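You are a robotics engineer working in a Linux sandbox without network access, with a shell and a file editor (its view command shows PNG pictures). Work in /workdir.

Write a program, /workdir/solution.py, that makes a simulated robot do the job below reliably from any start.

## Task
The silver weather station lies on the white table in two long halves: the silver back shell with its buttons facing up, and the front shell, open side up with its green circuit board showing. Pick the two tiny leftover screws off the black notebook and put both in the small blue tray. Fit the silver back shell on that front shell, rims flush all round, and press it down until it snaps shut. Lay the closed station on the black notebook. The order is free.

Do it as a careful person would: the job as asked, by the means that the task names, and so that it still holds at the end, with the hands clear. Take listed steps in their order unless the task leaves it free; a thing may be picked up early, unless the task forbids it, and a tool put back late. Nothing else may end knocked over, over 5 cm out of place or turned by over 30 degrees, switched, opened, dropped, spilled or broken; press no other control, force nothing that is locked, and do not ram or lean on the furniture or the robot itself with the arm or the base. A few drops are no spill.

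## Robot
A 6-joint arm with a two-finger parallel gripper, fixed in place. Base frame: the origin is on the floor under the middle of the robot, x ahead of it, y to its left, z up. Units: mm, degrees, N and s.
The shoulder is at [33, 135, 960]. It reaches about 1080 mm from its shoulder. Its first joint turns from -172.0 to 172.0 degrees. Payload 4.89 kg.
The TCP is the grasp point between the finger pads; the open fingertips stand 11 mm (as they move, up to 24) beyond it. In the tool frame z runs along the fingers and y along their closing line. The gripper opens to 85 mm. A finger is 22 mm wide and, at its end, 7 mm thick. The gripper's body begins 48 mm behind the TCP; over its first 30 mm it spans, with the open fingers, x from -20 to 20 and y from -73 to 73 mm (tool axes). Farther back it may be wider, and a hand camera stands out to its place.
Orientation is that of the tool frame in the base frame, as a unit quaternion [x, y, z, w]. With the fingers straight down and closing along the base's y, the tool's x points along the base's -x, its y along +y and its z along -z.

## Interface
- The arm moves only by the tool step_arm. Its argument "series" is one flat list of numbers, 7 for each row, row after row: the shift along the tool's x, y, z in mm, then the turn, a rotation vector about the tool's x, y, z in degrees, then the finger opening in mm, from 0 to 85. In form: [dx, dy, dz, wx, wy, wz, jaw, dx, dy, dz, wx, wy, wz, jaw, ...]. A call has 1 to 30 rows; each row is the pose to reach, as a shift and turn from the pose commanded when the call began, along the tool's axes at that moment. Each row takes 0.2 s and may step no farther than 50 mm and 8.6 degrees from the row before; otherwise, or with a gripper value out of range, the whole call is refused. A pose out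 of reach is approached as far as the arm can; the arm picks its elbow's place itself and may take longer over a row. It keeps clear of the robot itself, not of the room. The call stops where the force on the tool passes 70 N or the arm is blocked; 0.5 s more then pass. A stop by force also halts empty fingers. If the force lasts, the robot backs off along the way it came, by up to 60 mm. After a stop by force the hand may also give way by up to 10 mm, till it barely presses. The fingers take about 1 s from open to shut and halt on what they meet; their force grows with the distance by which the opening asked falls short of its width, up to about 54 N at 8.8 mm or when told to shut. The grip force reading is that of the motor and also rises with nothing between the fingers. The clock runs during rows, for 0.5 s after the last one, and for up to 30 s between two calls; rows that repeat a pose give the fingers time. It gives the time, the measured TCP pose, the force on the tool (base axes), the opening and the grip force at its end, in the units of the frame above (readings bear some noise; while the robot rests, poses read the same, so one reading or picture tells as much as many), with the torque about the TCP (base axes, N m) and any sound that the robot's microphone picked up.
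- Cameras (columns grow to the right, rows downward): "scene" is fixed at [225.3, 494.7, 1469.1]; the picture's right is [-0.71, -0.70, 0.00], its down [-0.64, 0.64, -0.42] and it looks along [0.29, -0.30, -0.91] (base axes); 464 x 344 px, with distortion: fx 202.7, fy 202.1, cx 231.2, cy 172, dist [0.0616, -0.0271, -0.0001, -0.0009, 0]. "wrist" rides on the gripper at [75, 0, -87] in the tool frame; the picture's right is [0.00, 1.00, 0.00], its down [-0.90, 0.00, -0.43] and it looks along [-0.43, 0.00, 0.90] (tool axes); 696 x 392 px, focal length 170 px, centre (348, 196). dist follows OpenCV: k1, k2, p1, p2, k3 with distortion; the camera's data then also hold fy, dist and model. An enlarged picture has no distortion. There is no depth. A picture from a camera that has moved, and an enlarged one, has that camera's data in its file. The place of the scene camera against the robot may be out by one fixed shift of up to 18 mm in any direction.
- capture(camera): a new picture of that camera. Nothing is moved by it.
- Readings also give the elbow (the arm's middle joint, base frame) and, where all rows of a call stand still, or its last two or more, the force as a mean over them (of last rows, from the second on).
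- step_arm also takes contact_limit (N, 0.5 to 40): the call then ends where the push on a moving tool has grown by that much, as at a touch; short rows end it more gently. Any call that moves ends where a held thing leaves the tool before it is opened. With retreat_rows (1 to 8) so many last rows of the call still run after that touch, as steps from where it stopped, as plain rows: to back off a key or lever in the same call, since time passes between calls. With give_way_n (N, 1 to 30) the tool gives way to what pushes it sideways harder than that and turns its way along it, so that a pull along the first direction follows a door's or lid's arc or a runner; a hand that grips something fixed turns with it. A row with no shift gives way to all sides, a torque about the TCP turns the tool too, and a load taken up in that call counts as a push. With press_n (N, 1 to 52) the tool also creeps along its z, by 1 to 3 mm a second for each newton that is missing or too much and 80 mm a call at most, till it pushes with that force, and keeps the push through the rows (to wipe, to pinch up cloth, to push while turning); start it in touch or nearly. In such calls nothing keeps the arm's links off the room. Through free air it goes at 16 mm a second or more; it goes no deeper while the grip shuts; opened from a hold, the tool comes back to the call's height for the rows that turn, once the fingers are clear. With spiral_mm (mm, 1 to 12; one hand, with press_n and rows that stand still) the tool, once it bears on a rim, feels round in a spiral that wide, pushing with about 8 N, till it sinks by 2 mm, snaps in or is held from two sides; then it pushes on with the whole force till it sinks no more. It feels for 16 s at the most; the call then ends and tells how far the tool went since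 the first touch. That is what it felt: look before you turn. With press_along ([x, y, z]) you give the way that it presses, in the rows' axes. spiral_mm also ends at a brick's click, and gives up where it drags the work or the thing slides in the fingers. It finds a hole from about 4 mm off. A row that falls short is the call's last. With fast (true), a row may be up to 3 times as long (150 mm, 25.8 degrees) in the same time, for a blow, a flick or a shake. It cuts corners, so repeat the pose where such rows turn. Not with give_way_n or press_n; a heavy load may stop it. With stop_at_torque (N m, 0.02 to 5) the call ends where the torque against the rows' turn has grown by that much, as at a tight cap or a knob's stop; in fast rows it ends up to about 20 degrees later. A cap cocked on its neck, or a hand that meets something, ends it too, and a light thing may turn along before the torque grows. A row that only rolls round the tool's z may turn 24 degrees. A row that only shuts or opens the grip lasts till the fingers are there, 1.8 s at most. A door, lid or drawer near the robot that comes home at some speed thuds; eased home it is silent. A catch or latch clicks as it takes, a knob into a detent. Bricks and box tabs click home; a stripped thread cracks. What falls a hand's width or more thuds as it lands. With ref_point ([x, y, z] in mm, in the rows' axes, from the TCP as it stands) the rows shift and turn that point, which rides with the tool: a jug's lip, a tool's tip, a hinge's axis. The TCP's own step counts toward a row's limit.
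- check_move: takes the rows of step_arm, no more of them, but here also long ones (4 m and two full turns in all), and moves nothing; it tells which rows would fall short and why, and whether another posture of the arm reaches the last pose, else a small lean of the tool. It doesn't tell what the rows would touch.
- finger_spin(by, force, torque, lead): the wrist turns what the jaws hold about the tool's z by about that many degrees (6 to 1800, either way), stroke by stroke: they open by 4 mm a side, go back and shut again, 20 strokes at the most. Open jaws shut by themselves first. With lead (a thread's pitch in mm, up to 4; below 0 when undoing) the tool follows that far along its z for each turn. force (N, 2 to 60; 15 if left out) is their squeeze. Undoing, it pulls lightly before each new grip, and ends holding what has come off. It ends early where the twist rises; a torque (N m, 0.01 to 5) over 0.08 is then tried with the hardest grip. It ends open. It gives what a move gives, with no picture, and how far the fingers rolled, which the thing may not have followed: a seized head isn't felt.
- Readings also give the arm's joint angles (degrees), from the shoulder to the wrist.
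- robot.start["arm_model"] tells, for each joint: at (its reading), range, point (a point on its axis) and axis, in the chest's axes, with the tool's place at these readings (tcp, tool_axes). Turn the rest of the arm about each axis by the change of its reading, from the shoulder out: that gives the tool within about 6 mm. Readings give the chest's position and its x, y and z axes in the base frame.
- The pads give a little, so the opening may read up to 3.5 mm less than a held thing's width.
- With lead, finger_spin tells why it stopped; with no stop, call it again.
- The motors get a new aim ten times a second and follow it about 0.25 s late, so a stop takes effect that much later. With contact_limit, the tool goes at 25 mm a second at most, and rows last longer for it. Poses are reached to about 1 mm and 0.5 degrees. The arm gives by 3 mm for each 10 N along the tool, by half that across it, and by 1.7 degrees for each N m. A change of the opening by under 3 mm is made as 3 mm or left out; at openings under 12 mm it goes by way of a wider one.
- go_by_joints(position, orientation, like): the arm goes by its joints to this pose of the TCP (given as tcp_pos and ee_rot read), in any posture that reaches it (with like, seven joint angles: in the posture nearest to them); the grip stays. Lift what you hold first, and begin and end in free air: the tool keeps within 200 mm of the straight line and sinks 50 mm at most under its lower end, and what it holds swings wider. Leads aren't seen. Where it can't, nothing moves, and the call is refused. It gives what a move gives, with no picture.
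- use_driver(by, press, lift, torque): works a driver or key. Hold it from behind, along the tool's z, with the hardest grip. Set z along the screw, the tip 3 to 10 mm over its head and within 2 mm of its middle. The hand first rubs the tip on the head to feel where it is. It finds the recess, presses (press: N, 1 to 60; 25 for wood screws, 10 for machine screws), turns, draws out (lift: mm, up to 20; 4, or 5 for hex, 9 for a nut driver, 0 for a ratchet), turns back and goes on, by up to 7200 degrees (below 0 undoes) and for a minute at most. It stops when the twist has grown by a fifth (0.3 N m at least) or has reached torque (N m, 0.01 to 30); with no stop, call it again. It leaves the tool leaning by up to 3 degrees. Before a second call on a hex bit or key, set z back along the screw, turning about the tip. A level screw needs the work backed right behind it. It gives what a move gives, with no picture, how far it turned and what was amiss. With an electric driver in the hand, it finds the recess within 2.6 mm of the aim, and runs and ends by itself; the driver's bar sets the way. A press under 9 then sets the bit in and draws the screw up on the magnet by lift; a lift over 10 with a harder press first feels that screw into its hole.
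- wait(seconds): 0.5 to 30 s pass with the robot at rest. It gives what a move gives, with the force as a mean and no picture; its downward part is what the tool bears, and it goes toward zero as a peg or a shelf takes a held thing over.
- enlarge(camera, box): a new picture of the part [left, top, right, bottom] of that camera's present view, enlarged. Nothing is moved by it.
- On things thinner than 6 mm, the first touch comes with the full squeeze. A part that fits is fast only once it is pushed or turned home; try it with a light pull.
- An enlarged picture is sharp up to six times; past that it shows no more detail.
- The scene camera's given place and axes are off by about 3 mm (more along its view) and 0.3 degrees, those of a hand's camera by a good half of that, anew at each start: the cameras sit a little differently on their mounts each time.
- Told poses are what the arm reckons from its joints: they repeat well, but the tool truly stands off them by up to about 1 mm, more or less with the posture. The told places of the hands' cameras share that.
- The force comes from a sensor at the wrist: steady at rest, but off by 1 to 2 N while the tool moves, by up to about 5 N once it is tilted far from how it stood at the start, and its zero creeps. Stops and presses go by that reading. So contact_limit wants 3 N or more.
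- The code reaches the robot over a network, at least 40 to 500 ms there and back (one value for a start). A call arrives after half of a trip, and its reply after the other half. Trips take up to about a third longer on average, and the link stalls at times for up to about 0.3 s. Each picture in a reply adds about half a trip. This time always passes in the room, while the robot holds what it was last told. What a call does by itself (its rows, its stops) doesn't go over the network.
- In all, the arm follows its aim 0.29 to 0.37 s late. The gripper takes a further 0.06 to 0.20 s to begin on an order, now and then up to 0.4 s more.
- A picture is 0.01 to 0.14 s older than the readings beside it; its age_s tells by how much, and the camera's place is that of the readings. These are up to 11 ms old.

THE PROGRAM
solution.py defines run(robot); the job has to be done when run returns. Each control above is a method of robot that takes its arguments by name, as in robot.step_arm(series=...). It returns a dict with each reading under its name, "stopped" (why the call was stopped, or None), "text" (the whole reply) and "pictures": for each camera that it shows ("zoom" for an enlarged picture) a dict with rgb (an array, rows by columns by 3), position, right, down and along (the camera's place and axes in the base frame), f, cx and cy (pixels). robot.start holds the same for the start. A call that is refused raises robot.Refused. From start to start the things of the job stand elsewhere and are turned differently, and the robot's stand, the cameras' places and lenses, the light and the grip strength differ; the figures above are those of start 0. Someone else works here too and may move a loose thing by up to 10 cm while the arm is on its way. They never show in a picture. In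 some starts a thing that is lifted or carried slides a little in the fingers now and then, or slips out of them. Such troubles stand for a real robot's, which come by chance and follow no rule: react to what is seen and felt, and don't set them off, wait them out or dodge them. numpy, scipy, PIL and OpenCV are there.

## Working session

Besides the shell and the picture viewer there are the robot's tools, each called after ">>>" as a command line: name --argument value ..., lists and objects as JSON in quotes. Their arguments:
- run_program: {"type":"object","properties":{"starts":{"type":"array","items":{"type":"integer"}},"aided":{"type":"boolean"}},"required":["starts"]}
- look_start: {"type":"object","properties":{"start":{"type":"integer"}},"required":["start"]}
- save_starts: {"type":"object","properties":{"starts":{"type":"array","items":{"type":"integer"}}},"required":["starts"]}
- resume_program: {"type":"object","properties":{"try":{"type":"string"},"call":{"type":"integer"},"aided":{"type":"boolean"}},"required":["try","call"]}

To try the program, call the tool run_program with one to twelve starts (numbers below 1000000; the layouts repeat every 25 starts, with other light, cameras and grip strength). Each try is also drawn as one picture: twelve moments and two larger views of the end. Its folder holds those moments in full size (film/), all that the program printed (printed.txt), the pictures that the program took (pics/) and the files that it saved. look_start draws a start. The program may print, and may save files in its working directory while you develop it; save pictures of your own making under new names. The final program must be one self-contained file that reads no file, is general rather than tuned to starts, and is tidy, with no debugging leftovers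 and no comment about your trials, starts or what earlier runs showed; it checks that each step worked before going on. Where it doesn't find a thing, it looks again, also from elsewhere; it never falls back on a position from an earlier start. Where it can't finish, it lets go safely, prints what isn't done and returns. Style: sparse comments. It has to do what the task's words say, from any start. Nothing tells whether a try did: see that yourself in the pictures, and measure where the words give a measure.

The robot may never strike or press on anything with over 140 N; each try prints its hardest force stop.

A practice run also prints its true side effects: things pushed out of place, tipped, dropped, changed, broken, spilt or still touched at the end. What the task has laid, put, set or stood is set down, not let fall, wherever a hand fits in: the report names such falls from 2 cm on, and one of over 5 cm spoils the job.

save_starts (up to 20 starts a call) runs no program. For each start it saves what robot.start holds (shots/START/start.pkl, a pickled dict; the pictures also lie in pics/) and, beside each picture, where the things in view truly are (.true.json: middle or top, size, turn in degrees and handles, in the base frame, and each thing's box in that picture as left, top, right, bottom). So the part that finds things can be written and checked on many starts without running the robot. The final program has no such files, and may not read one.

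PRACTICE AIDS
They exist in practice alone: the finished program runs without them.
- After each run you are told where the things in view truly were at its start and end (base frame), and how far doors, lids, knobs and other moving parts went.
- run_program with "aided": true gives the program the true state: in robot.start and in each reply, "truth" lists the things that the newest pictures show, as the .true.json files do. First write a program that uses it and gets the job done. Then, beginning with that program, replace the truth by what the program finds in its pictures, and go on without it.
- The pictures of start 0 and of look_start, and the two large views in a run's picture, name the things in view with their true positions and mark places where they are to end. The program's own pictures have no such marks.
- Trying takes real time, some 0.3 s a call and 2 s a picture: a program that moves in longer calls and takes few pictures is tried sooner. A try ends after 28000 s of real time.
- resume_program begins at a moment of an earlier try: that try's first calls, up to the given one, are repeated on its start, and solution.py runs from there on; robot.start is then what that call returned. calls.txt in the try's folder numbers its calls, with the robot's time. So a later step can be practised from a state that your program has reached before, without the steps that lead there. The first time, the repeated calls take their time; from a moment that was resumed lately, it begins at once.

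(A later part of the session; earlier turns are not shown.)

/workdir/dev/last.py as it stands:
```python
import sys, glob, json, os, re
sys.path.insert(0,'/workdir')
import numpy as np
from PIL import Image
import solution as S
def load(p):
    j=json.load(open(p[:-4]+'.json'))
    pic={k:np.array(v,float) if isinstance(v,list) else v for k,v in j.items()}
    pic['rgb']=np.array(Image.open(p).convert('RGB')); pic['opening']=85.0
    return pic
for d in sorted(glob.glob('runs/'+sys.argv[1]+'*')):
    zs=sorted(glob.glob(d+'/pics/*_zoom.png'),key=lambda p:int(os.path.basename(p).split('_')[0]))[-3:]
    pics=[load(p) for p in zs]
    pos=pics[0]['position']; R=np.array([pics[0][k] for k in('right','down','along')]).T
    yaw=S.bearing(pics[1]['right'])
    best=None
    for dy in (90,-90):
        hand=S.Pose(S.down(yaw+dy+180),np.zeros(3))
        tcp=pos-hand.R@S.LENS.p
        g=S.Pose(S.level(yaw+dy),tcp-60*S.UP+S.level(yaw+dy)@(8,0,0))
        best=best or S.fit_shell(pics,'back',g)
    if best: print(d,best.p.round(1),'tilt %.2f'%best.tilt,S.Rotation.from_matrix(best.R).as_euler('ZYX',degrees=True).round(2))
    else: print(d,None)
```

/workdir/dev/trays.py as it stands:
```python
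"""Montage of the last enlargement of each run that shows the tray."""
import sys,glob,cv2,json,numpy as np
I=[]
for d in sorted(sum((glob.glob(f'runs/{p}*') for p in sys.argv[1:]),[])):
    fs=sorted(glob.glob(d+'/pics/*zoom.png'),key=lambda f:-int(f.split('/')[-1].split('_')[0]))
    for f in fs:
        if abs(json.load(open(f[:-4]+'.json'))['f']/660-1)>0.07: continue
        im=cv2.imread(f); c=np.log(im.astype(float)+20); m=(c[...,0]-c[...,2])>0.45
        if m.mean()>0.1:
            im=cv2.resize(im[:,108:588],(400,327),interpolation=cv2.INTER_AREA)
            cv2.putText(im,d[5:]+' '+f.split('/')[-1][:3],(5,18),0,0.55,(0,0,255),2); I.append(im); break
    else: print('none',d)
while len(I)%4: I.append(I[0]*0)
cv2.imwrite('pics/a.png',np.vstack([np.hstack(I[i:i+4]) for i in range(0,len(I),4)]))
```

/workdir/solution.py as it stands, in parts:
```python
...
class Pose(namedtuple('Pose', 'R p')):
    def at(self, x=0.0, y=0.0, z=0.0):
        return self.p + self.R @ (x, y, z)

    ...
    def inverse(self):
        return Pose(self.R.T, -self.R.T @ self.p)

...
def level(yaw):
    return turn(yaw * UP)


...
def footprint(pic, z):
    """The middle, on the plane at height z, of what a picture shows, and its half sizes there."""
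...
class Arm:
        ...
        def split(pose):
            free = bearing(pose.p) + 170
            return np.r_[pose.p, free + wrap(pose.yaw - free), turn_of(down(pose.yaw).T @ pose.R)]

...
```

View /workdir/pics/a.png

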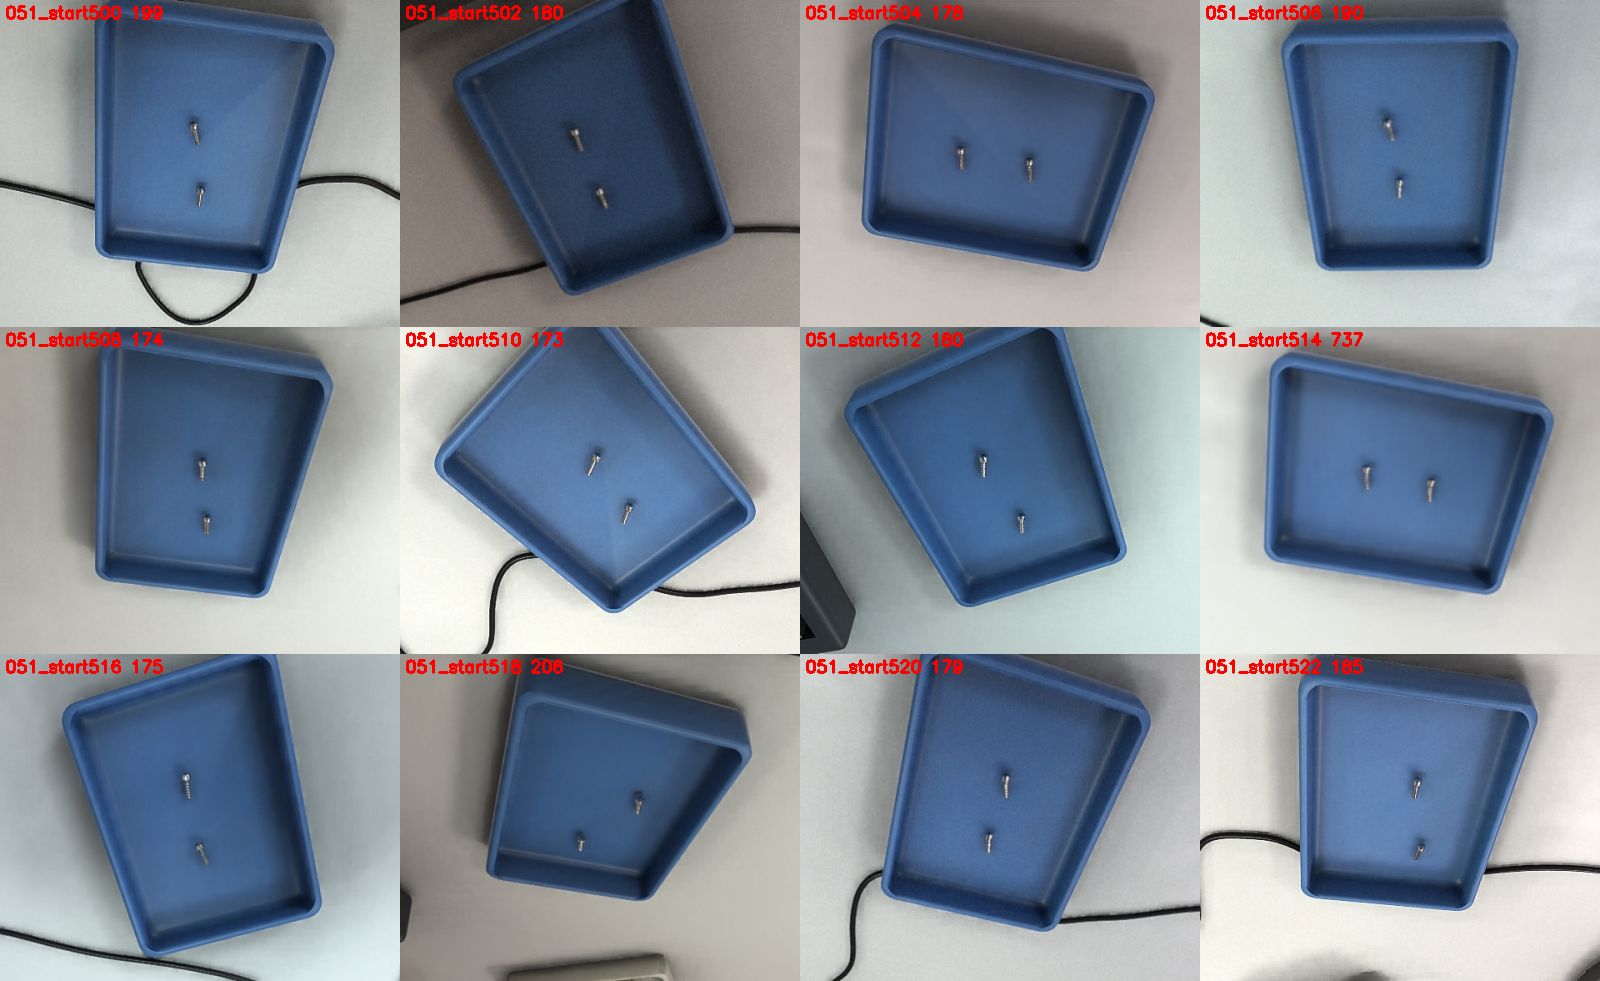

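View /workdir/runs/051_start514/film.png

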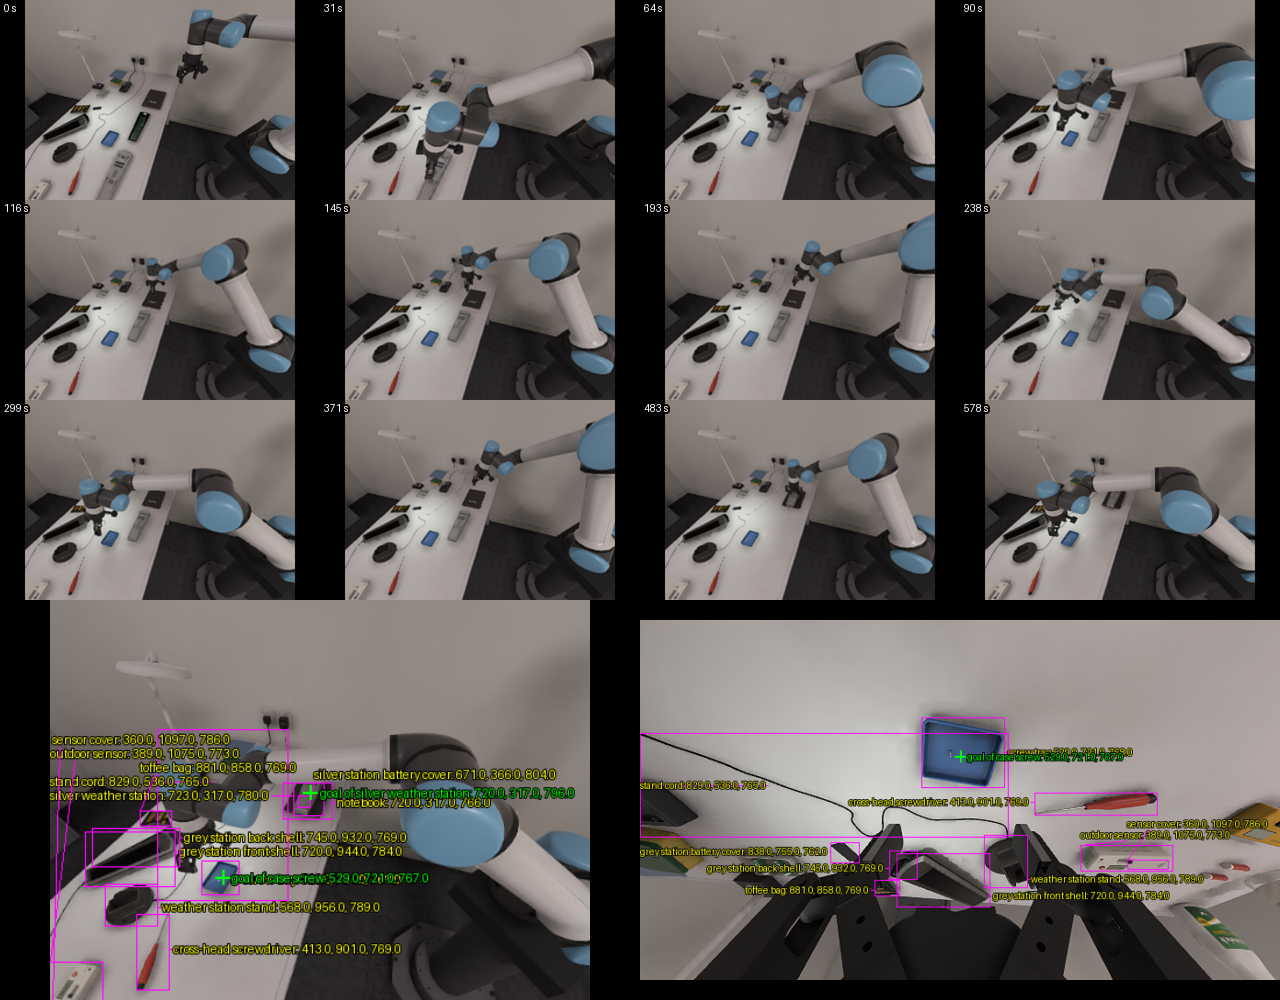

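```bash
cd /workdir && python3 - <<'E'
import glob,os,json,sys,numpy as np
sys.path.insert(0,'.')
import solution as S
from PIL import Image
d='runs/051_start514'
st=S.Pose(S.level(-45),np.array([530,530,760.]))
for p in sorted(glob.glob(d+'/pics/*_zoom.png'),key=lambda p:int(os.path.basename(p).split('_')[0])):
    j=json.load(open(p[:-4]+'.json'))
    if j['f']>900 and j['position'][2]<925:
        pic={k:np.array(v,float) if isinstance(v,list) else v for k,v in j.items()}
        pic['rgb']=np.array(Image.open(p).convert('RGB')); pic['opening']=50.
        c=S.footprint(pic,761.5)[0].p
        print(os.path.basename(p),c.round(),'in station frame',st.inverse().at(*c).round()[:2])
E
grep -n "left the tool" -r runs/051_start514/calls.txt | head -3; echo 051 calls: ; for d in runs/051_*; do echo -n "$(basename $d):$(python3 - <<E
import glob,json
print(sum(1 for p in glob.glob('$d/pics/*_zoom.json') if (j:=json.load(open(p)))['f']>900 and j['position'][2]<935))
E
) "; done
```

```text
096_zoom.png [763. 320. 762.] in station frame [313.  17.]
139_zoom.png [675. 327. 762.] in station frame [246. -41.]
216_zoom.png [635. 932. 761.] in station frame [-210.  358.]
217_zoom.png [740. 852. 762.] in station frame [-79. 377.]
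218_zoom.png [601. 883. 762.] in station frame [-199.  300.]
219_zoom.png [700. 806. 762.] in station frame [-75. 315.]
220_zoom.png [568. 836. 762.] in station frame [-189.  243.]
221_zoom.png [663. 763. 762.] in station frame [-71. 259.]
245_zoom.png [775. 801. 762.] in station frame [-18. 365.]
246_zoom.png [864. 704. 762.] in station frame [113. 359.]
247_zoom.png [733. 758. 762.] in station frame [-18. 305.]
248_zoom.png [818. 666. 762.] in station frame [107. 300.]
250_zoom.png [693. 717. 762.] in station frame [-17. 248.]
251_zoom.png [773. 630. 762.] in station frame [101. 243.]
358_zoom.png [595. 919. 761.] in station frame [-229.  321.]
359_zoom.png [723. 890. 762.] in station frame [-118.  391.]
360_zoom.png [586. 859. 762.] in station frame [-194.  272.]
361_zoom.png [707. 833. 761.] in station frame [-89. 340.]
362_zoom.png [576. 803. 762.] in station frame [-161.  226.]
363_zoom.png [692. 778. 761.] in station frame [-60. 290.]
387_zoom.png [734. 797. 761.] in station frame [-44. 333.]
388_zoom.png [857. 746. 761.] in station frame [ 78. 384.]
389_zoom.png [714. 739. 761.] in station frame [-17. 278.]
390_zoom.png [829. 691. 761.] in station frame [ 98. 326.]
391_zoom.png [695. 685. 761.] in station frame [  7. 226.]
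392_zoom.png [804. 640. 761.] in station frame [116. 272.]
500_zoom.png [685. 944. 762.] in station frame [-183.  402.]
501_zoom.png [753. 811. 762.] in station frame [-41. 357.]
502_zoom.png [628. 905. 762.] in station frame [-196.  334.]
503_zoom.png [689. 784. 762.] in station frame [-67. 292.]
504_zoom.png [575. 872. 762.] in station frame [-210.  274.]
505_zoom.png [633. 761. 762.] in station frame [-90. 236.]
531_zoom.png [621. 513. 762.] in station frame [76. 52.]
538_zoom.png [815. 790. 762.] in station frame [ 17. 385.]
539_zoom.png [854. 665. 762.] in station frame [134. 324.]
540_zoom.png [758. 768. 762.] in station frame [ -7. 330.]
541_zoom.png [796. 650. 762.] in station frame [103. 272.]
542_zoom.png [705. 748. 762.] in station frame [-31. 278.]
543_zoom.png [740. 636. 762.] in station frame [ 74. 224.]
665_zoom.png [634. 932. 761.] in station frame [-211.  358.]
666_zoom.png [740. 851. 762.] in station frame [-79. 376.]
667_zoom.png [601. 882. 761.] in station frame [-199.  299.]
668_zoom.png [700. 806. 761.] in station frame [-75. 315.]
669_zoom.png [568. 835. 761.] in station frame [-189.  243.]
670_zoom.png [662. 763. 761.] in station frame [-72. 258.]
693_zoom.png [775. 802. 762.] in station frame [-20. 366.]
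694_zoom.png [863. 705. 761.] in station frame [112. 359.]
695_zoom.png [733. 759. 761.] in station frame [-19. 305.]
696_zoom.png [817. 666. 761.] in station frame [107. 299.]
697_zoom.png [693. 717. 762.] in station frame [-17. 247.]
698_zoom.png [773. 631. 762.] in station frame [100. 243.]
711_zoom.png [621. 513. 762.] in station frame [76. 52.]
051 calls:
051_start500:4 051_start502:3 051_start504:2 051_start506:3 051_start508:2 051_start510:2 051_start512:2 051_start514:70 051_start516:2 051_start518:4 051_start520:2 051_start522:2 
```

>>> run_program --starts '[501,503,505,507,509,511,513,515,517,519,521,524]' --aided false

```text
start 501: the program ran to its end; ended at 230 s after 202 calls; force stops 0; side effects: none; picture: runs/052_start501/film.png
truly, at the start (base frame, mm): screw tray middle [540.0, 643.0, 768.0], turned 38.0 degrees; silver weather station middle [495.0, 495.0, 767.0], turned -45.0 degrees; notebook middle [679.0, 283.0, 766.0], turned 45.0 degrees; silver station back shell middle [283.0, 707.0, 770.0], turned -45.0 degrees; silver station battery cover middle [232.0, 758.0, 779.0], turned -45.0 degrees
truly, at the end (base frame, mm): screw tray middle [543.0, 642.0, 768.0], turned 38.0 degrees; silver weather station middle [686.0, 282.0, 780.0], turned -44.0 degrees; notebook middle [685.0, 281.0, 766.0], turned 46.0 degrees; silver station back shell middle [686.0, 282.0, 794.0], turned -44.0 degrees; silver station hour button middle [714.0, 246.0, 802.0], slid to -0.0 (shut 0.0, open 1.0); silver station unit button middle [723.0, 255.0, 802.0], slid to -0.0 (shut 0.0, open 1.0); silver station alarm button middle [706.0, 237.0, 802.0], slid to -0.0 (shut 0.0, open 1.0); silver station channel button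 middle [731.0, 263.0, 802.0], slid to -0.0 (shut 0.0, open 1.0); silver station battery cover middle [635.0, 332.0, 804.0], turned -44.0 degrees; stand cord middle [794.0, 501.0, 765.0]; charger second slot spring middle [895.0, 474.0, 783.0], slid to -0.0 (shut 0.0, open 2.0); charger start button middle [960.0, 416.0, 788.0], slid to -0.0 (shut 0.0, open 1.0); charger first slot spring middle [912.0, 494.0, 783.0], slid to -0.0 (shut 0.0, open 2.0); battery charger middle [944.0, 449.0, 773.0], turned -41.0 degrees; stand adapter plug middle [1119.0, 196.0, 890.0], turned -135.0 degrees; sponge middle [1061.0, 502.0, 776.0]
truly, parts that move: silver station alarm button slides from 0 (shut) to 1 (open) mm: -0 at the start, -0 to -0 on the way, -0 at the end; silver station talk button slides from 0 (shut) to 1 (open) mm: -0 at the start, -0 to -0 on the way, -0 at the end; tester button slides from 0 (shut) to 1 (open) mm: -0 at the start, -0 to -0 on the way, -0 at the end; silver station unit button slides from 0 (shut) to 1 (open) mm: -0 at the start, -0 to -0 on the way, -0 at the end; silver station hour button slides from 0 (shut) to 1 (open) mm: -0 at the start, -0 to -0 on the way, -0 at the end; silver station channel button slides from 0 (shut) to 1 (open) mm: -0 at the start, -0 to -0 on the way, -0 at the end; charger second slot spring slides from 0 (shut) to 2 (open) mm: -0 at the start, -0 to -0 on the way, -0 at the end; sensor send button slides from 0 (shut) to 1 (open) mm: -0 at the start, -0 to -0 on the way, -0 at the end

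start 503: the program ran to its end; ended at 234 s after 207 calls; force stops 0; side effects: none; picture: runs/052_start503/film.png
truly, at the start (base frame, mm): screw tray middle [569.0, 701.0, 768.0], turned -22.0 degrees; silver weather station middle [530.0, 531.0, 767.0], turned -45.0 degrees; notebook middle [714.0, 318.0, 766.0], turned 45.0 degrees
truly, at the end (base frame, mm): screw tray middle [569.0, 701.0, 768.0], turned -22.0 degrees; silver weather station middle [716.0, 317.0, 780.0], turned -44.0 degrees; notebook middle [717.0, 319.0, 766.0], turned 46.0 degrees; silver station back shell middle [716.0, 317.0, 794.0], turned -44.0 degrees; silver station hour button middle [744.0, 282.0, 802.0], slid to -0.0 (shut 0.0, open 1.0); silver station unit button middle [753.0, 291.0, 802.0], slid to -0.0 (shut 0.0, open 1.0); silver station alarm button middle [736.0, 273.0, 802.0], slid to -0.0 (shut 0.0, open 1.0); silver station channel button middle [761.0, 299.0, 802.0], slid to -0.0 (shut 0.0, open 1.0); silver station battery cover middle [664.0, 367.0, 804.0], turned -44.0 degrees; stand cord middle [829.0, 536.0, 765.0]; charger second slot spring middle [930.0, 510.0, 783.0], slid to -0.0 (shut 0.0, open 2.0); charger start button middle [996.0, 452.0, 788.0], slid to -0.0 (shut 0.0, open 1.0); charger first slot spring middle [947.0, 530.0, 783.0], slid to -0.0 (shut 0.0, open 2.0); battery charger middle [979.0, 485.0, 773.0], turned -41.0 degrees; stand adapter plug middle [1155.0, 232.0, 890.0], turned -135.0 degrees; sponge middle [1096.0, 538.0, 776.0]
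truly, parts that move: silver station alarm button slides from 0 (shut) to 1 (open) mm: -0 at the start, -0 to -0 on the way, -0 at the end; silver station talk button slides from 0 (shut) to 1 (open) mm: -0 at the start, -0 to -0 on the way, -0 at the end; tester button slides from 0 (shut) to 1 (open) mm: -0 at the start, -0 to -0 on the way, -0 at the end; silver station unit button slides from 0 (shut) to 1 (open) mm: -0 at the start, -0 to -0 on the way, -0 at the end; silver station hour button slides from 0 (shut) to 1 (open) mm: -0 at the start, -0 to -0 on the way, -0 at the end; silver station channel button slides from 0 (shut) to 1 (open) mm: -0 at the start, -0 to -0 on the way, -0 at the end; sensor channel switch slides from 0 (shut) to 16 (open) mm: 0 at the start, 0 to 0 on the way, 0 at the end; charger second slot spring slides from 0 (shut) to 2 (open) mm: -0 at the start, -0 to -0 on the way, -0 at the end

start 505: the program ran to its end; ended at 308 s after 199 calls; force stops 0; side effects: none; picture: runs/052_start505/film.png
truly, at the start (base frame, mm): screw tray middle [601.0, 756.0, 768.0], turned -10.0 degrees; silver weather station middle [565.0, 566.0, 767.0], turned -45.0 degrees; notebook middle [749.0, 354.0, 766.0], turned 45.0 degrees
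truly, at the end (base frame, mm): screw tray middle [601.0, 756.0, 768.0], turned -10.0 degrees; silver weather station middle [753.0, 354.0, 780.0], turned -45.0 degrees; notebook middle [753.0, 353.0, 766.0], turned 45.0 degrees; silver station back shell middle [753.0, 354.0, 794.0], turned -45.0 degrees; silver station unit button middle [789.0, 327.0, 802.0], slid to -0.0 (shut 0.0, open 1.0); silver station hour button middle [780.0, 318.0, 802.0], slid to -0.0 (shut 0.0, open 1.0); silver station channel button middle [797.0, 335.0, 802.0], slid to -0.0 (shut 0.0, open 1.0); silver station alarm button middle [772.0, 310.0, 802.0], slid to -0.0 (shut 0.0, open 1.0); silver station battery cover middle [702.0, 405.0, 804.0], turned -45.0 degrees; stand cord middle [865.0, 572.0, 765.0]; charger second slot spring middle [965.0, 545.0, 783.0], slid to -0.0 (shut 0.0, open 2.0); charger start button middle [1031.0, 487.0, 788.0], slid to -0.0 (shut 0.0, open 1.0); charger first slot spring middle [983.0, 566.0, 783.0], slid to -0.0 (shut 0.0, open 2.0); battery charger middle [1014.0, 520.0, 773.0], turned -41.0 degrees; stand adapter plug middle [1190.0, 267.0, 890.0], turned -135.0 degrees; sponge middle [1131.0, 573.0, 776.0]
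truly, parts that move: silver station alarm button slides from 0 (shut) to 1 (open) mm: -0 at the start, -0 to -0 on the way, -0 at the end; silver station hour button slides from 0 (shut) to 1 (open) mm: -0 at the start, -0 to -0 on the way, -0 at the end; silver station unit button slides from 0 (shut) to 1 (open) mm: -0 at the start, -0 to -0 on the way, -0 at the end; silver station talk button slides from 0 (shut) to 1 (open) mm: -0 at the start, -0 to -0 on the way, -0 at the end; tester button slides from 0 (shut) to 1 (open) mm: -0 at the start, -0 to -0 on the way, -0 at the end; battery tester slot spring slides from 0 (shut) to 2 (open) mm: -0 at the start, -0 to -0 on the way, -0 at the end; silver station channel button slides from 0 (shut) to 1 (open) mm: -0 at the start, -0 to -0 on the way, -0 at the end; charger second slot spring slides from 0 (shut) to 2 (open) mm: -0 at the start, -0 to -0 on the way, -0 at the end

start 507: the program ran to its end; ended at 336 s after 209 calls; force stops 0; side effects: none; picture: runs/052_start507/film.png
truly, at the start (base frame, mm): screw tray middle [709.0, 570.0, 768.0], turned -118.0 degrees; silver weather station middle [530.0, 530.0, 767.0], turned -45.0 degrees; notebook middle [714.0, 318.0, 766.0], turned 45.0 degrees
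truly, at the end (base frame, mm): screw tray middle [709.0, 570.0, 768.0], turned -118.0 degrees; silver weather station middle [720.0, 315.0, 780.0], turned -44.0 degrees; notebook middle [719.0, 317.0, 766.0], turned 46.0 degrees; silver station back shell middle [720.0, 315.0, 794.0], turned -44.0 degrees; silver station unit button middle [756.0, 287.0, 802.0], slid to -0.0 (shut 0.0, open 1.0); silver station hour button middle [748.0, 279.0, 802.0], slid to -0.0 (shut 0.0, open 1.0); silver station channel button middle [764.0, 296.0, 802.0], slid to -0.0 (shut 0.0, open 1.0); silver station alarm button middle [739.0, 270.0, 802.0], slid to -0.0 (shut 0.0, open 1.0); silver station battery cover middle [668.0, 364.0, 804.0], turned -44.0 degrees; stand cord middle [829.0, 536.0, 765.0]; charger second slot spring middle [930.0, 509.0, 783.0], slid to -0.0 (shut 0.0, open 2.0); charger start button middle [996.0, 451.0, 788.0], slid to -0.0 (shut 0.0, open 1.0); charger first slot spring middle [948.0, 530.0, 783.0], slid to -0.0 (shut 0.0, open 2.0); battery charger middle [979.0, 484.0, 773.0], turned -41.0 degrees; sponge middle [1096.0, 537.0, 776.0]
truly, parts that move: silver station alarm button slides from 0 (shut) to 1 (open) mm: -0 at the start, -0 to -0 on the way, -0 at the end; silver station hour button slides from 0 (shut) to 1 (open) mm: -0 at the start, -0 to -0 on the way, -0 at the end; silver station talk button slides from 0 (shut) to 1 (open) mm: -0 at the start, -0 to -0 on the way, -0 at the end; silver station unit button slides from 0 (shut) to 1 (open) mm: -0 at the start, -0 to -0 on the way, -0 at the end; silver station channel button slides from 0 (shut) to 1 (open) mm: -0 at the start, -0 to -0 on the way, -0 at the end; tester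 button slides from 0 (shut) to 1 (open) mm: -0 at the start, -0 to -0 on the way, -0 at the end; charger start button slides from 0 (shut) to 1 (open) mm: -0 at the start, -0 to -0 on the way, -0 at the end; charger second slot spring slides from 0 (shut) to 2 (open) mm: -0 at the start, -0 to -0 on the way, -0 at the end

start 509: the program ran to its end; ended at 210 s after 208 calls; force stops 0; side effects: none; picture: runs/052_start509/film.png
truly, at the start (base frame, mm): screw tray middle [827.0, 656.0, 770.0], turned -70.0 degrees; silver weather station middle [566.0, 566.0, 767.0], turned -45.0 degrees; notebook middle [750.0, 354.0, 766.0], turned 45.0 degrees; silver station back shell middle [354.0, 778.0, 770.0], turned -45.0 degrees; silver station battery cover middle [303.0, 829.0, 779.0], turned -45.0 degrees
truly, at the end (base frame, mm): case screw middle [861.0, 653.0, 766.0], turned 19.0 degrees; screw tray middle [828.0, 657.0, 770.0], turned -70.0 degrees; silver weather station middle [751.0, 352.0, 780.0], turned -44.0 degrees; notebook middle [752.0, 353.0, 766.0], turned 46.0 degrees; silver station back shell middle [751.0, 352.0, 794.0], turned -44.0 degrees; silver station unit button middle [788.0, 325.0, 802.0], slid to -0.0 (shut 0.0, open 1.0); silver station hour button middle [779.0, 316.0, 802.0], slid to -0.0 (shut 0.0, open 1.0); silver station channel button middle [796.0, 333.0, 802.0], slid to -0.0 (shut 0.0, open 1.0); silver station alarm button middle [771.0, 308.0, 802.0], slid to -0.0 (shut 0.0, open 1.0); silver station battery cover middle [700.0, 401.0, 804.0], turned -44.0 degrees; stand cord middle [865.0, 571.0, 765.0]; charger second slot spring middle [965.0, 545.0, 783.0], slid to -0.0 (shut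 0.0, open 2.0); charger start button middle [1031.0, 487.0, 788.0], slid to -0.0 (shut 0.0, open 1.0); charger first slot spring middle [983.0, 565.0, 783.0], slid to -0.0 (shut 0.0, open 2.0); battery charger middle [1015.0, 520.0, 773.0], turned -41.0 degrees; sponge middle [1131.0, 573.0, 776.0]
truly, parts that move: silver station alarm button slides from 0 (shut) to 1 (open) mm: -0 at the start, -0 to -0 on the way, -0 at the end; silver station talk button slides from 0 (shut) to 1 (open) mm: -0 at the start, -0 to -0 on the way, -0 at the end; tester button slides from 0 (shut) to 1 (open) mm: -0 at the start, -0 to -0 on the way, -0 at the end; silver station hour button slides from 0 (shut) to 1 (open) mm: -0 at the start, -0 to -0 on the way, -0 at the end; silver station unit button slides from 0 (shut) to 1 (open) mm: -0 at the start, -0 to -0 on the way, -0 at the end; silver station channel button slides from 0 (shut) to 1 (open) mm: -0 at the start, -0 to -0 on the way, -0 at the end; charger start button slides from 0 (shut) to 1 (open) mm: -0 at the start, -0 to -0 on the way, -0 at the end; charger second slot spring slides from 0 (shut) to 2 (open) mm: -0 at the start, -0 to -0 on the way, -0 at the end

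start 511: the program ran to its end; ended at 259 s after 196 calls; force stops 0; side effects: none; picture: runs/052_start511/film.png
truly, at the start (base frame, mm): screw tray middle [542.0, 758.0, 768.0], turned -40.0 degrees; silver weather station middle [565.0, 566.0, 767.0], turned -45.0 degrees; notebook middle [749.0, 354.0, 766.0], turned 45.0 degrees
truly, at the end (base frame, mm): screw tray middle [542.0, 757.0, 768.0], turned -40.0 degrees; silver weather station middle [756.0, 352.0, 780.0], turned -44.0 degrees; notebook middle [755.0, 353.0, 766.0], turned 46.0 degrees; silver station back shell middle [756.0, 352.0, 794.0], turned -44.0 degrees; silver station hour button middle [784.0, 316.0, 802.0], slid to -0.0 (shut 0.0, open 1.0); silver station unit button middle [792.0, 325.0, 802.0], slid to -0.0 (shut 0.0, open 1.0); silver station alarm button middle [776.0, 308.0, 802.0], slid to -0.0 (shut 0.0, open 1.0); silver station channel button middle [801.0, 334.0, 802.0], slid to -0.0 (shut 0.0, open 1.0); silver station battery cover middle [704.0, 401.0, 804.0], turned -44.0 degrees; stand cord middle [865.0, 572.0, 765.0]; charger second slot spring middle [965.0, 545.0, 783.0], slid to -0.0 (shut 0.0, open 2.0); charger start button middle [1031.0, 487.0, 788.0], slid to -0.0 (shut 0.0, open 1.0); charger first slot spring middle [983.0, 566.0, 783.0], slid to -0.0 (shut 0.0, open 2.0); battery charger middle [1014.0, 520.0, 773.0], turned -41.0 degrees; stand adapter plug middle [1190.0, 267.0, 890.0], turned -135.0 degrees; sponge middle [1131.0, 573.0, 776.0]
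truly, parts that move: silver station alarm button slides from 0 (shut) to 1 (open) mm: -0 at the start, -0 to -0 on the way, -0 at the end; silver station hour button slides from 0 (shut) to 1 (open) mm: -0 at the start, -0 to -0 on the way, -0 at the end; silver station talk button slides from 0 (shut) to 1 (open) mm: -0 at the start, -0 to -0 on the way, -0 at the end; tester button slides from 0 (shut) to 1 (open) mm: -0 at the start, -0 to -0 on the way, -0 at the end; silver station unit button slides from 0 (shut) to 1 (open) mm: -0 at the start, -0 to -0 on the way, -0 at the end; silver station channel button slides from 0 (shut) to 1 (open) mm: -0 at the start, -0 to -0 on the way, -0 at the end; charger first slot spring slides from 0 (shut) to 2 (open) mm: -0 at the start, -0 to -0 on the way, -0 at the end; charger start button slides from 0 (shut) to 1 (open) mm: -0 at the start, -0 to -0 on the way, -0 at the end

start 513: the program ran to its end; ended at 229 s after 196 calls; force stops 0; side effects: none; picture: runs/052_start513/film.png
truly, at the start (base frame, mm): screw tray middle [479.0, 685.0, 768.0], turned -38.0 degrees; silver weather station middle [495.0, 495.0, 767.0], turned -45.0 degrees; notebook middle [679.0, 283.0, 766.0], turned 45.0 degrees
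truly, at the end (base frame, mm): screw tray middle [479.0, 685.0, 768.0], turned -38.0 degrees; silver weather station middle [686.0, 283.0, 780.0], turned -45.0 degrees; notebook middle [683.0, 282.0, 766.0], turned 45.0 degrees; silver station back shell middle [686.0, 283.0, 794.0], turned -45.0 degrees; silver station hour button middle [714.0, 247.0, 802.0], slid to -0.0 (shut 0.0, open 1.0); silver station unit button middle [722.0, 255.0, 802.0], slid to -0.0 (shut 0.0, open 1.0); silver station alarm button middle [705.0, 238.0, 802.0], slid to -0.0 (shut 0.0, open 1.0); silver station channel button middle [731.0, 264.0, 802.0], slid to -0.0 (shut 0.0, open 1.0); silver station battery cover middle [636.0, 333.0, 804.0], turned -45.0 degrees; stand cord middle [794.0, 501.0, 765.0]; charger second slot spring middle [895.0, 474.0, 783.0], slid to -0.0 (shut 0.0, open 2.0); charger start button middle [960.0, 416.0, 788.0], slid to -0.0 (shut 0.0, open 1.0); charger first slot spring middle [912.0, 494.0, 783.0], slid to -0.0 (shut 0.0, open 2.0); battery charger middle [944.0, 449.0, 773.0], turned -41.0 degrees; stand adapter plug middle [1119.0, 196.0, 890.0], turned -135.0 degrees; sponge middle [1061.0, 502.0, 776.0]
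truly, parts that move: silver station alarm button slides from 0 (shut) to 1 (open) mm: -0 at the start, -0 to -0 on the way, -0 at the end; silver station hour button slides from 0 (shut) to 1 (open) mm: -0 at the start, -0 to -0 on the way, -0 at the end; silver station unit button slides from 0 (shut) to 1 (open) mm: -0 at the start, -0 to -0 on the way, -0 at the end; silver station channel button slides from 0 (shut) to 1 (open) mm: -0 at the start, -0 to -0 on the way, -0 at the end; silver station talk button slides from 0 (shut) to 1 (open) mm: -0 at the start, -0 to -0 on the way, -0 at the end; sensor channel switch slides from 0 (shut) to 16 (open) mm: 0 at the start, 0 to 0 on the way, 0 at the end; charger start button slides from 0 (shut) to 1 (open) mm: -0 at the start, -0 to -0 on the way, -0 at the end; charger second slot spring slides from 0 (shut) to 2 (open) mm: -0 at the start, -0 to -0 on the way, -0 at the end

start 515: the program ran to its end; ended at 215 s after 198 calls; force stops 0; side effects: none; picture: runs/052_start515/film.png
truly, at the start (base frame, mm): screw tray middle [730.0, 553.0, 768.0], turned -86.0 degrees; silver weather station middle [530.0, 530.0, 767.0], turned -45.0 degrees; notebook middle [714.0, 318.0, 766.0], turned 45.0 degrees
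truly, at the end (base frame, mm): case screw middle [733.0, 541.0, 766.0], turned -71.0 degrees; screw tray middle [730.0, 553.0, 768.0], turned -86.0 degrees; silver weather station middle [714.0, 314.0, 780.0], turned -45.0 degrees; notebook middle [714.0, 318.0, 766.0], turned 45.0 degrees; silver station back shell middle [714.0, 314.0, 794.0], turned -45.0 degrees; silver station hour button middle [742.0, 278.0, 802.0], slid to -0.0 (shut 0.0, open 1.0); silver station unit button middle [750.0, 287.0, 802.0], slid to -0.0 (shut 0.0, open 1.0); silver station alarm button middle [733.0, 270.0, 802.0], slid to -0.0 (shut 0.0, open 1.0); silver station channel button middle [759.0, 295.0, 802.0], slid to -0.0 (shut 0.0, open 1.0); silver station battery cover middle [664.0, 365.0, 804.0], turned -45.0 degrees; stand cord middle [829.0, 536.0, 765.0]; charger second slot spring middle [930.0, 509.0, 783.0], slid to -0.0 (shut 0.0, open 2.0); charger start button middle [996.0, 451.0, 788.0], slid to -0.0 (shut 0.0, open 1.0); charger first slot spring middle [948.0, 530.0, 783.0], slid to -0.0 (shut 0.0, open 2.0); battery charger middle [979.0, 484.0, 773.0], turned -41.0 degrees; stand adapter plug middle [1155.0, 231.0, 890.0], turned -135.0 degrees
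truly, parts that move: silver station alarm button slides from 0 (shut) to 1 (open) mm: -0 at the start, -0 to -0 on the way, -0 at the end; silver station hour button slides from 0 (shut) to 1 (open) mm: -0 at the start, -0 to -0 on the way, -0 at the end; silver station unit button slides from 0 (shut) to 1 (open) mm: -0 at the start, -0 to -0 on the way, -0 at the end; silver station channel button slides from 0 (shut) to 1 (open) mm: -0 at the start, -0 to -0 on the way, -0 at the end; silver station talk button slides from 0 (shut) to 1 (open) mm: -0 at the start, -0 to -0 on the way, -0 at the end; tester button slides from 0 (shut) to 1 (open) mm: -0 at the start, -0 to -0 on the way, -0 at the end; charger start button slides from 0 (shut) to 1 (open) mm: -0 at the start, -0 to -0 on the way, -0 at the end; grey station talk button slides from 0 (shut) to 1 (open) mm: -0 at the start, -0 to -0 on the way, -0 at the end

start 517: the program ran to its end; ended at 317 s after 192 calls; force stops 0; side effects: none; picture: runs/052_start517/film.png
truly, at the start (base frame, mm): screw tray middle [811.0, 433.0, 768.0], turned -147.0 degrees; silver weather station middle [566.0, 495.0, 767.0], turned -45.0 degrees; notebook middle [750.0, 283.0, 766.0], turned 45.0 degrees; silver station back shell middle [354.0, 707.0, 770.0], turned -45.0 degrees; silver station battery cover middle [303.0, 758.0, 779.0], turned -45.0 degrees
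truly, at the end (base frame, mm): screw tray middle [811.0, 433.0, 768.0], turned -147.0 degrees; silver weather station middle [754.0, 282.0, 780.0], turned -45.0 degrees; notebook middle [750.0, 283.0, 766.0], turned 45.0 degrees; silver station back shell middle [754.0, 282.0, 794.0], turned -45.0 degrees; silver station hour button middle [781.0, 246.0, 802.0], slid to -0.0 (shut 0.0, open 1.0); silver station unit button middle [790.0, 255.0, 802.0], slid to -0.0 (shut 0.0, open 1.0); silver station alarm button middle [773.0, 238.0, 802.0], slid to -0.0 (shut 0.0, open 1.0); silver station channel button middle [798.0, 263.0, 802.0], slid to -0.0 (shut 0.0, open 1.0); silver station battery cover middle [703.0, 333.0, 804.0], turned -45.0 degrees; stand cord middle [865.0, 501.0, 765.0]; charger second slot spring middle [965.0, 474.0, 783.0], slid to -0.0 (shut 0.0, open 2.0); charger start button middle [1031.0, 416.0, 788.0], slid to -0.0 (shut 0.0, open 1.0); charger first slot spring middle [983.0, 494.0, 783.0], slid to -0.0 (shut 0.0, open 2.0); battery charger middle [1015.0, 449.0, 773.0], turned -41.0 degrees; stand adapter plug middle [1190.0, 196.0, 890.0], turned -135.0 degrees; sponge middle [1131.0, 502.0, 776.0]
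truly, parts that move: silver station alarm button slides from 0 (shut) to 1 (open) mm: -0 at the start, -0 to -0 on the way, -0 at the end; silver station hour button slides from 0 (shut) to 1 (open) mm: -0 at the start, -0 to -0 on the way, -0 at the end; silver station unit button slides from 0 (shut) to 1 (open) mm: -0 at the start, -0 to -0 on the way, -0 at the end; silver station channel button slides from 0 (shut) to 1 (open) mm: -0 at the start, -0 to -0 on the way, -0 at the end; silver station talk button slides from 0 (shut) to 1 (open) mm: -0 at the start, -0 to -0 on the way, -0 at the end; tester button slides from 0 (shut) to 1 (open) mm: -0 at the start, -0 to -0 on the way, -0 at the end; grey station talk button slides from 0 (shut) to 1 (open) mm: -0 at the start, -0 to -0 on the way, -0 at the end; charger start button slides from 0 (shut) to 1 (open) mm: -0 at the start, -0 to -0 on the way, -0 at the end

start 519: the program ran to its end; ended at 222 s after 192 calls; force stops 0; side effects: none; picture: runs/052_start519/film.png
truly, at the start (base frame, mm): screw tray middle [699.0, 576.0, 768.0], turned -38.0 degrees; silver weather station middle [495.0, 566.0, 767.0], turned -45.0 degrees; notebook middle [679.0, 354.0, 766.0], turned 45.0 degrees; silver station back shell middle [283.0, 778.0, 770.0], turned -45.0 degrees; silver station battery cover middle [232.0, 829.0, 779.0], turned -45.0 degrees
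truly, at the end (base frame, mm): case screw middle [710.0, 570.0, 766.0], turned -61.0 degrees; screw tray middle [699.0, 576.0, 768.0], turned -38.0 degrees; case screw middle [690.0, 583.0, 765.0], turned -66.0 degrees; silver weather station middle [680.0, 356.0, 780.0], turned -45.0 degrees; notebook middle [679.0, 354.0, 766.0], turned 45.0 degrees; silver station back shell middle [680.0, 356.0, 794.0], turned -45.0 degrees; silver station hour button middle [707.0, 320.0, 802.0], slid to -0.0 (shut 0.0, open 1.0); silver station unit button middle [716.0, 328.0, 802.0], slid to -0.0 (shut 0.0, open 1.0); silver station alarm button middle [699.0, 311.0, 802.0], slid to -0.0 (shut 0.0, open 1.0); silver station channel button middle [724.0, 337.0, 802.0], slid to -0.0 (shut 0.0, open 1.0); silver station battery cover middle [629.0, 407.0, 804.0], turned -45.0 degrees; stand cord middle [794.0, 571.0, 765.0]; charger second slot spring middle [895.0, 545.0, 783.0], slid to -0.0 (shut 0.0, open 2.0); charger start button middle [960.0, 487.0, 788.0], slid to -0.0 (shut 0.0, open 1.0); charger first slot spring middle [912.0, 565.0, 783.0], slid to -0.0 (shut 0.0, open 2.0); battery charger middle [944.0, 520.0, 773.0], turned -41.0 degrees
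truly, parts that move: silver station alarm button slides from 0 (shut) to 1 (open) mm: -0 at the start, -0 to -0 on the way, -0 at the end; silver station talk button slides from 0 (shut) to 1 (open) mm: -0 at the start, -0 to -0 on the way, -0 at the end; tester button slides from 0 (shut) to 1 (open) mm: -0 at the start, -0 to -0 on the way, -0 at the end; silver station unit button slides from 0 (shut) to 1 (open) mm: -0 at the start, -0 to -0 on the way, -0 at the end; silver station hour button slides from 0 (shut) to 1 (open) mm: -0 at the start, -0 to -0 on the way, -0 at the end; silver station channel button slides from 0 (shut) to 1 (open) mm: -0 at the start, -0 to -0 on the way, -0 at the end; charger start button slides from 0 (shut) to 1 (open) mm: -0 at the start, -0 to -0 on the way, -0 at the end; grey station talk button slides from 0 (shut) to 1 (open) mm: -0 at the start, -0 to -0 on the way, -0 at the end

start 521: the program ran to its end; ended at 199 s after 189 calls; force stops 0; side effects: none; picture: runs/052_start521/film.png
truly, at the start (base frame, mm): screw tray middle [658.0, 577.0, 768.0], turned 171.0 degrees; silver weather station middle [530.0, 530.0, 767.0], turned -45.0 degrees; notebook middle [714.0, 318.0, 766.0], turned 45.0 degrees
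truly, at the end (base frame, mm): screw tray middle [658.0, 577.0, 768.0], turned 172.0 degrees; silver weather station middle [717.0, 314.0, 780.0], turned -45.0 degrees; notebook middle [714.0, 318.0, 766.0], turned 45.0 degrees; silver station back shell middle [717.0, 314.0, 794.0], turned -45.0 degrees; silver station hour button middle [745.0, 278.0, 802.0], slid to -0.0 (shut 0.0, open 1.0); silver station unit button middle [753.0, 287.0, 802.0], slid to -0.0 (shut 0.0, open 1.0); silver station alarm button middle [736.0, 270.0, 802.0], slid to -0.0 (shut 0.0, open 1.0); silver station channel button middle [762.0, 295.0, 802.0], slid to -0.0 (shut 0.0, open 1.0); silver station battery cover middle [666.0, 364.0, 804.0], turned -45.0 degrees; stand cord middle [829.0, 536.0, 765.0]; charger second slot spring middle [930.0, 509.0, 783.0], slid to -0.0 (shut 0.0, open 2.0); charger start button middle [996.0, 451.0, 788.0], slid to -0.0 (shut 0.0, open 1.0); charger first slot spring middle [948.0, 530.0, 783.0], slid to -0.0 (shut 0.0, open 2.0); battery charger middle [979.0, 484.0, 773.0], turned -41.0 degrees; stand adapter plug middle [1155.0, 231.0, 890.0], turned -135.0 degrees
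truly, parts that move: silver station alarm button slides from 0 (shut) to 1 (open) mm: -0 at the start, -0 to -0 on the way, -0 at the end; silver station hour button slides from 0 (shut) to 1 (open) mm: -0 at the start, -0 to -0 on the way, -0 at the end; silver station talk button slides from 0 (shut) to 1 (open) mm: -0 at the start, -0 to -0 on the way, -0 at the end; tester button slides from 0 (shut) to 1 (open) mm: -0 at the start, -0 to -0 on the way, -0 at the end; silver station unit button slides from 0 (shut) to 1 (open) mm: -0 at the start, -0 to -0 on the way, -0 at the end; silver station channel button slides from 0 (shut) to 1 (open) mm: -0 at the start, -0 to -0 on the way, -0 at the end; battery tester slot spring slides from 0 (shut) to 2 (open) mm: -0 at the start, -0 to -0 on the way, -0 at the end; charger start button slides from 0 (shut) to 1 (open) mm: -0 at the start, -0 to -0 on the way, -0 at the end

start 524: the program ran to its end; ended at 340 s after 378 calls; force stops 0; side effects: none; picture: runs/052_start524/film.png
truly, at the start (base frame, mm): screw tray middle [610.0, 707.0, 768.0], turned 9.0 degrees; silver weather station middle [601.0, 531.0, 767.0], turned -45.0 degrees; notebook middle [785.0, 319.0, 766.0], turned 45.0 degrees; silver station back shell middle [389.0, 743.0, 770.0], turned -45.0 degrees; silver station battery cover middle [338.0, 793.0, 779.0], turned -45.0 degrees
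truly, at the end (base frame, mm): screw tray middle [610.0, 707.0, 768.0], turned 9.0 degrees; silver weather station middle [789.0, 319.0, 780.0], turned -45.0 degrees; notebook middle [786.0, 317.0, 766.0], turned 45.0 degrees; silver station back shell middle [789.0, 319.0, 794.0], turned -45.0 degrees; silver station hour button middle [816.0, 283.0, 802.0], slid to -0.0 (shut 0.0, open 1.0); silver station unit button middle [825.0, 292.0, 802.0], slid to -0.0 (shut 0.0, open 1.0); silver station alarm button middle [808.0, 275.0, 802.0], slid to -0.0 (shut 0.0, open 1.0); silver station channel button middle [833.0, 300.0, 802.0], slid to -0.0 (shut 0.0, open 1.0); silver station battery cover middle [738.0, 370.0, 804.0], turned -45.0 degrees; stand cord middle [900.0, 536.0, 765.0]; charger second slot spring middle [1000.0, 510.0, 783.0], slid to -0.0 (shut 0.0, open 2.0); charger start button middle [1066.0, 452.0, 788.0], slid to -0.0 (shut 0.0, open 1.0); charger first slot spring middle [1018.0, 530.0, 783.0], slid to -0.0 (shut 0.0, open 2.0); battery charger middle [1050.0, 485.0, 773.0], turned -41.0 degrees; stand adapter plug middle [1225.0, 232.0, 890.0], turned -135.0 degrees; sponge middle [1167.0, 538.0, 776.0]
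truly, parts that move: silver station alarm button slides from 0 (shut) to 1 (open) mm: -0 at the start, -0 to -0 on the way, -0 at the end; silver station hour button slides from 0 (shut) to 1 (open) mm: -0 at the start, -0 to -0 on the way, -0 at the end; silver station unit button slides from 0 (shut) to 1 (open) mm: -0 at the start, -0 to -0 on the way, -0 at the end; silver station talk button slides from 0 (shut) to 1 (open) mm: -0 at the start, -0 to -0 on the way, -0 at the end; tester button slides from 0 (shut) to 1 (open) mm: -0 at the start, -0 to -0 on the way, -0 at the end; silver station channel button slides from 0 (shut) to 1 (open) mm: -0 at the start, -0 to -0 on the way, -0 at the end; sensor channel switch slides from 0 (shut) to 16 (open) mm: 0 at the start, 0 to 0 on the way, 0 at the end; charger second slot spring slides from 0 (shut) to 2 (open) mm: -0 at the start, -0 to -0 on the way, -0 at the end
clear_screws: stopped in row 7: the held thing left the tool; the commanded pose is now the measured one
clear_screws: stopped in row 1: the held thing left the tool; the commanded pose is now the measured one
```

```bash
cd /workdir && for d in runs/052_*; do echo "$d: $(cat $d/printed.txt | cut -c1-60 | tr '\n' '|') close looks: $(python3 - <<E
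import glob,json
print(sum(1 for p in glob.glob('$d/pics/*_zoom.json') if (j:=json.load(open(p)))['f']>900 and j['position'][2]<935))
E
)"; done; python3 dev/trays.py 052; python3 dev/last.py 052 | cut -c1-52; md5sum solution.py; grep -v '# dbg$' dev/main.py | diff - solution.py && echo same
```

```text
runs/052_start501:  close looks: 3
runs/052_start503:  close looks: 3
runs/052_start505:  close looks: 2
runs/052_start507:  close looks: 3
runs/052_start509:  close looks: 2
runs/052_start511:  close looks: 2
runs/052_start513:  close looks: 2
runs/052_start515:  close looks: 2
runs/052_start517:  close looks: 2
runs/052_start519:  close looks: 2
runs/052_start521:  close looks: 2
runs/052_start524: clear_screws: stopped in row 7: the held thing left the tool|clear_screws: stopped in row 1: the held thing left the tool| close looks: 30
runs/052_start501 [688.  279.4 799.7] tilt 0.12 [-4.
runs/052_start503 [717.3 315.5 798.3] tilt 0.27 [-44
runs/052_start505 [753.2 355.3 805.7] tilt 0.12 [-45
runs/052_start507 [719.1 314.9 801.7] tilt 0.21 [-44
runs/052_start509 [752.1 351.2 799.8] tilt 0.13 [-43
runs/052_start511 [755.9 351.5 802.4] tilt 0.29 [-43
runs/052_start513 [686.4 281.5 804.3] tilt 0.12 [-45
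runs/052_start515 [713.1 314.  801.8] tilt 0.23 [-45
runs/052_start517 [752.8 281.1 806.5] tilt 0.29 [-44
runs/052_start519 [682.5 353.8 802.4] tilt 0.14 [-45
runs/052_start521 [715.9 313.8 802.3] tilt 0.10 [-45
runs/052_start524 [790.  318.2 802.2] tilt 0.20 [-45
33b19b286d48395f8014780502fd975e  solution.py
same
```

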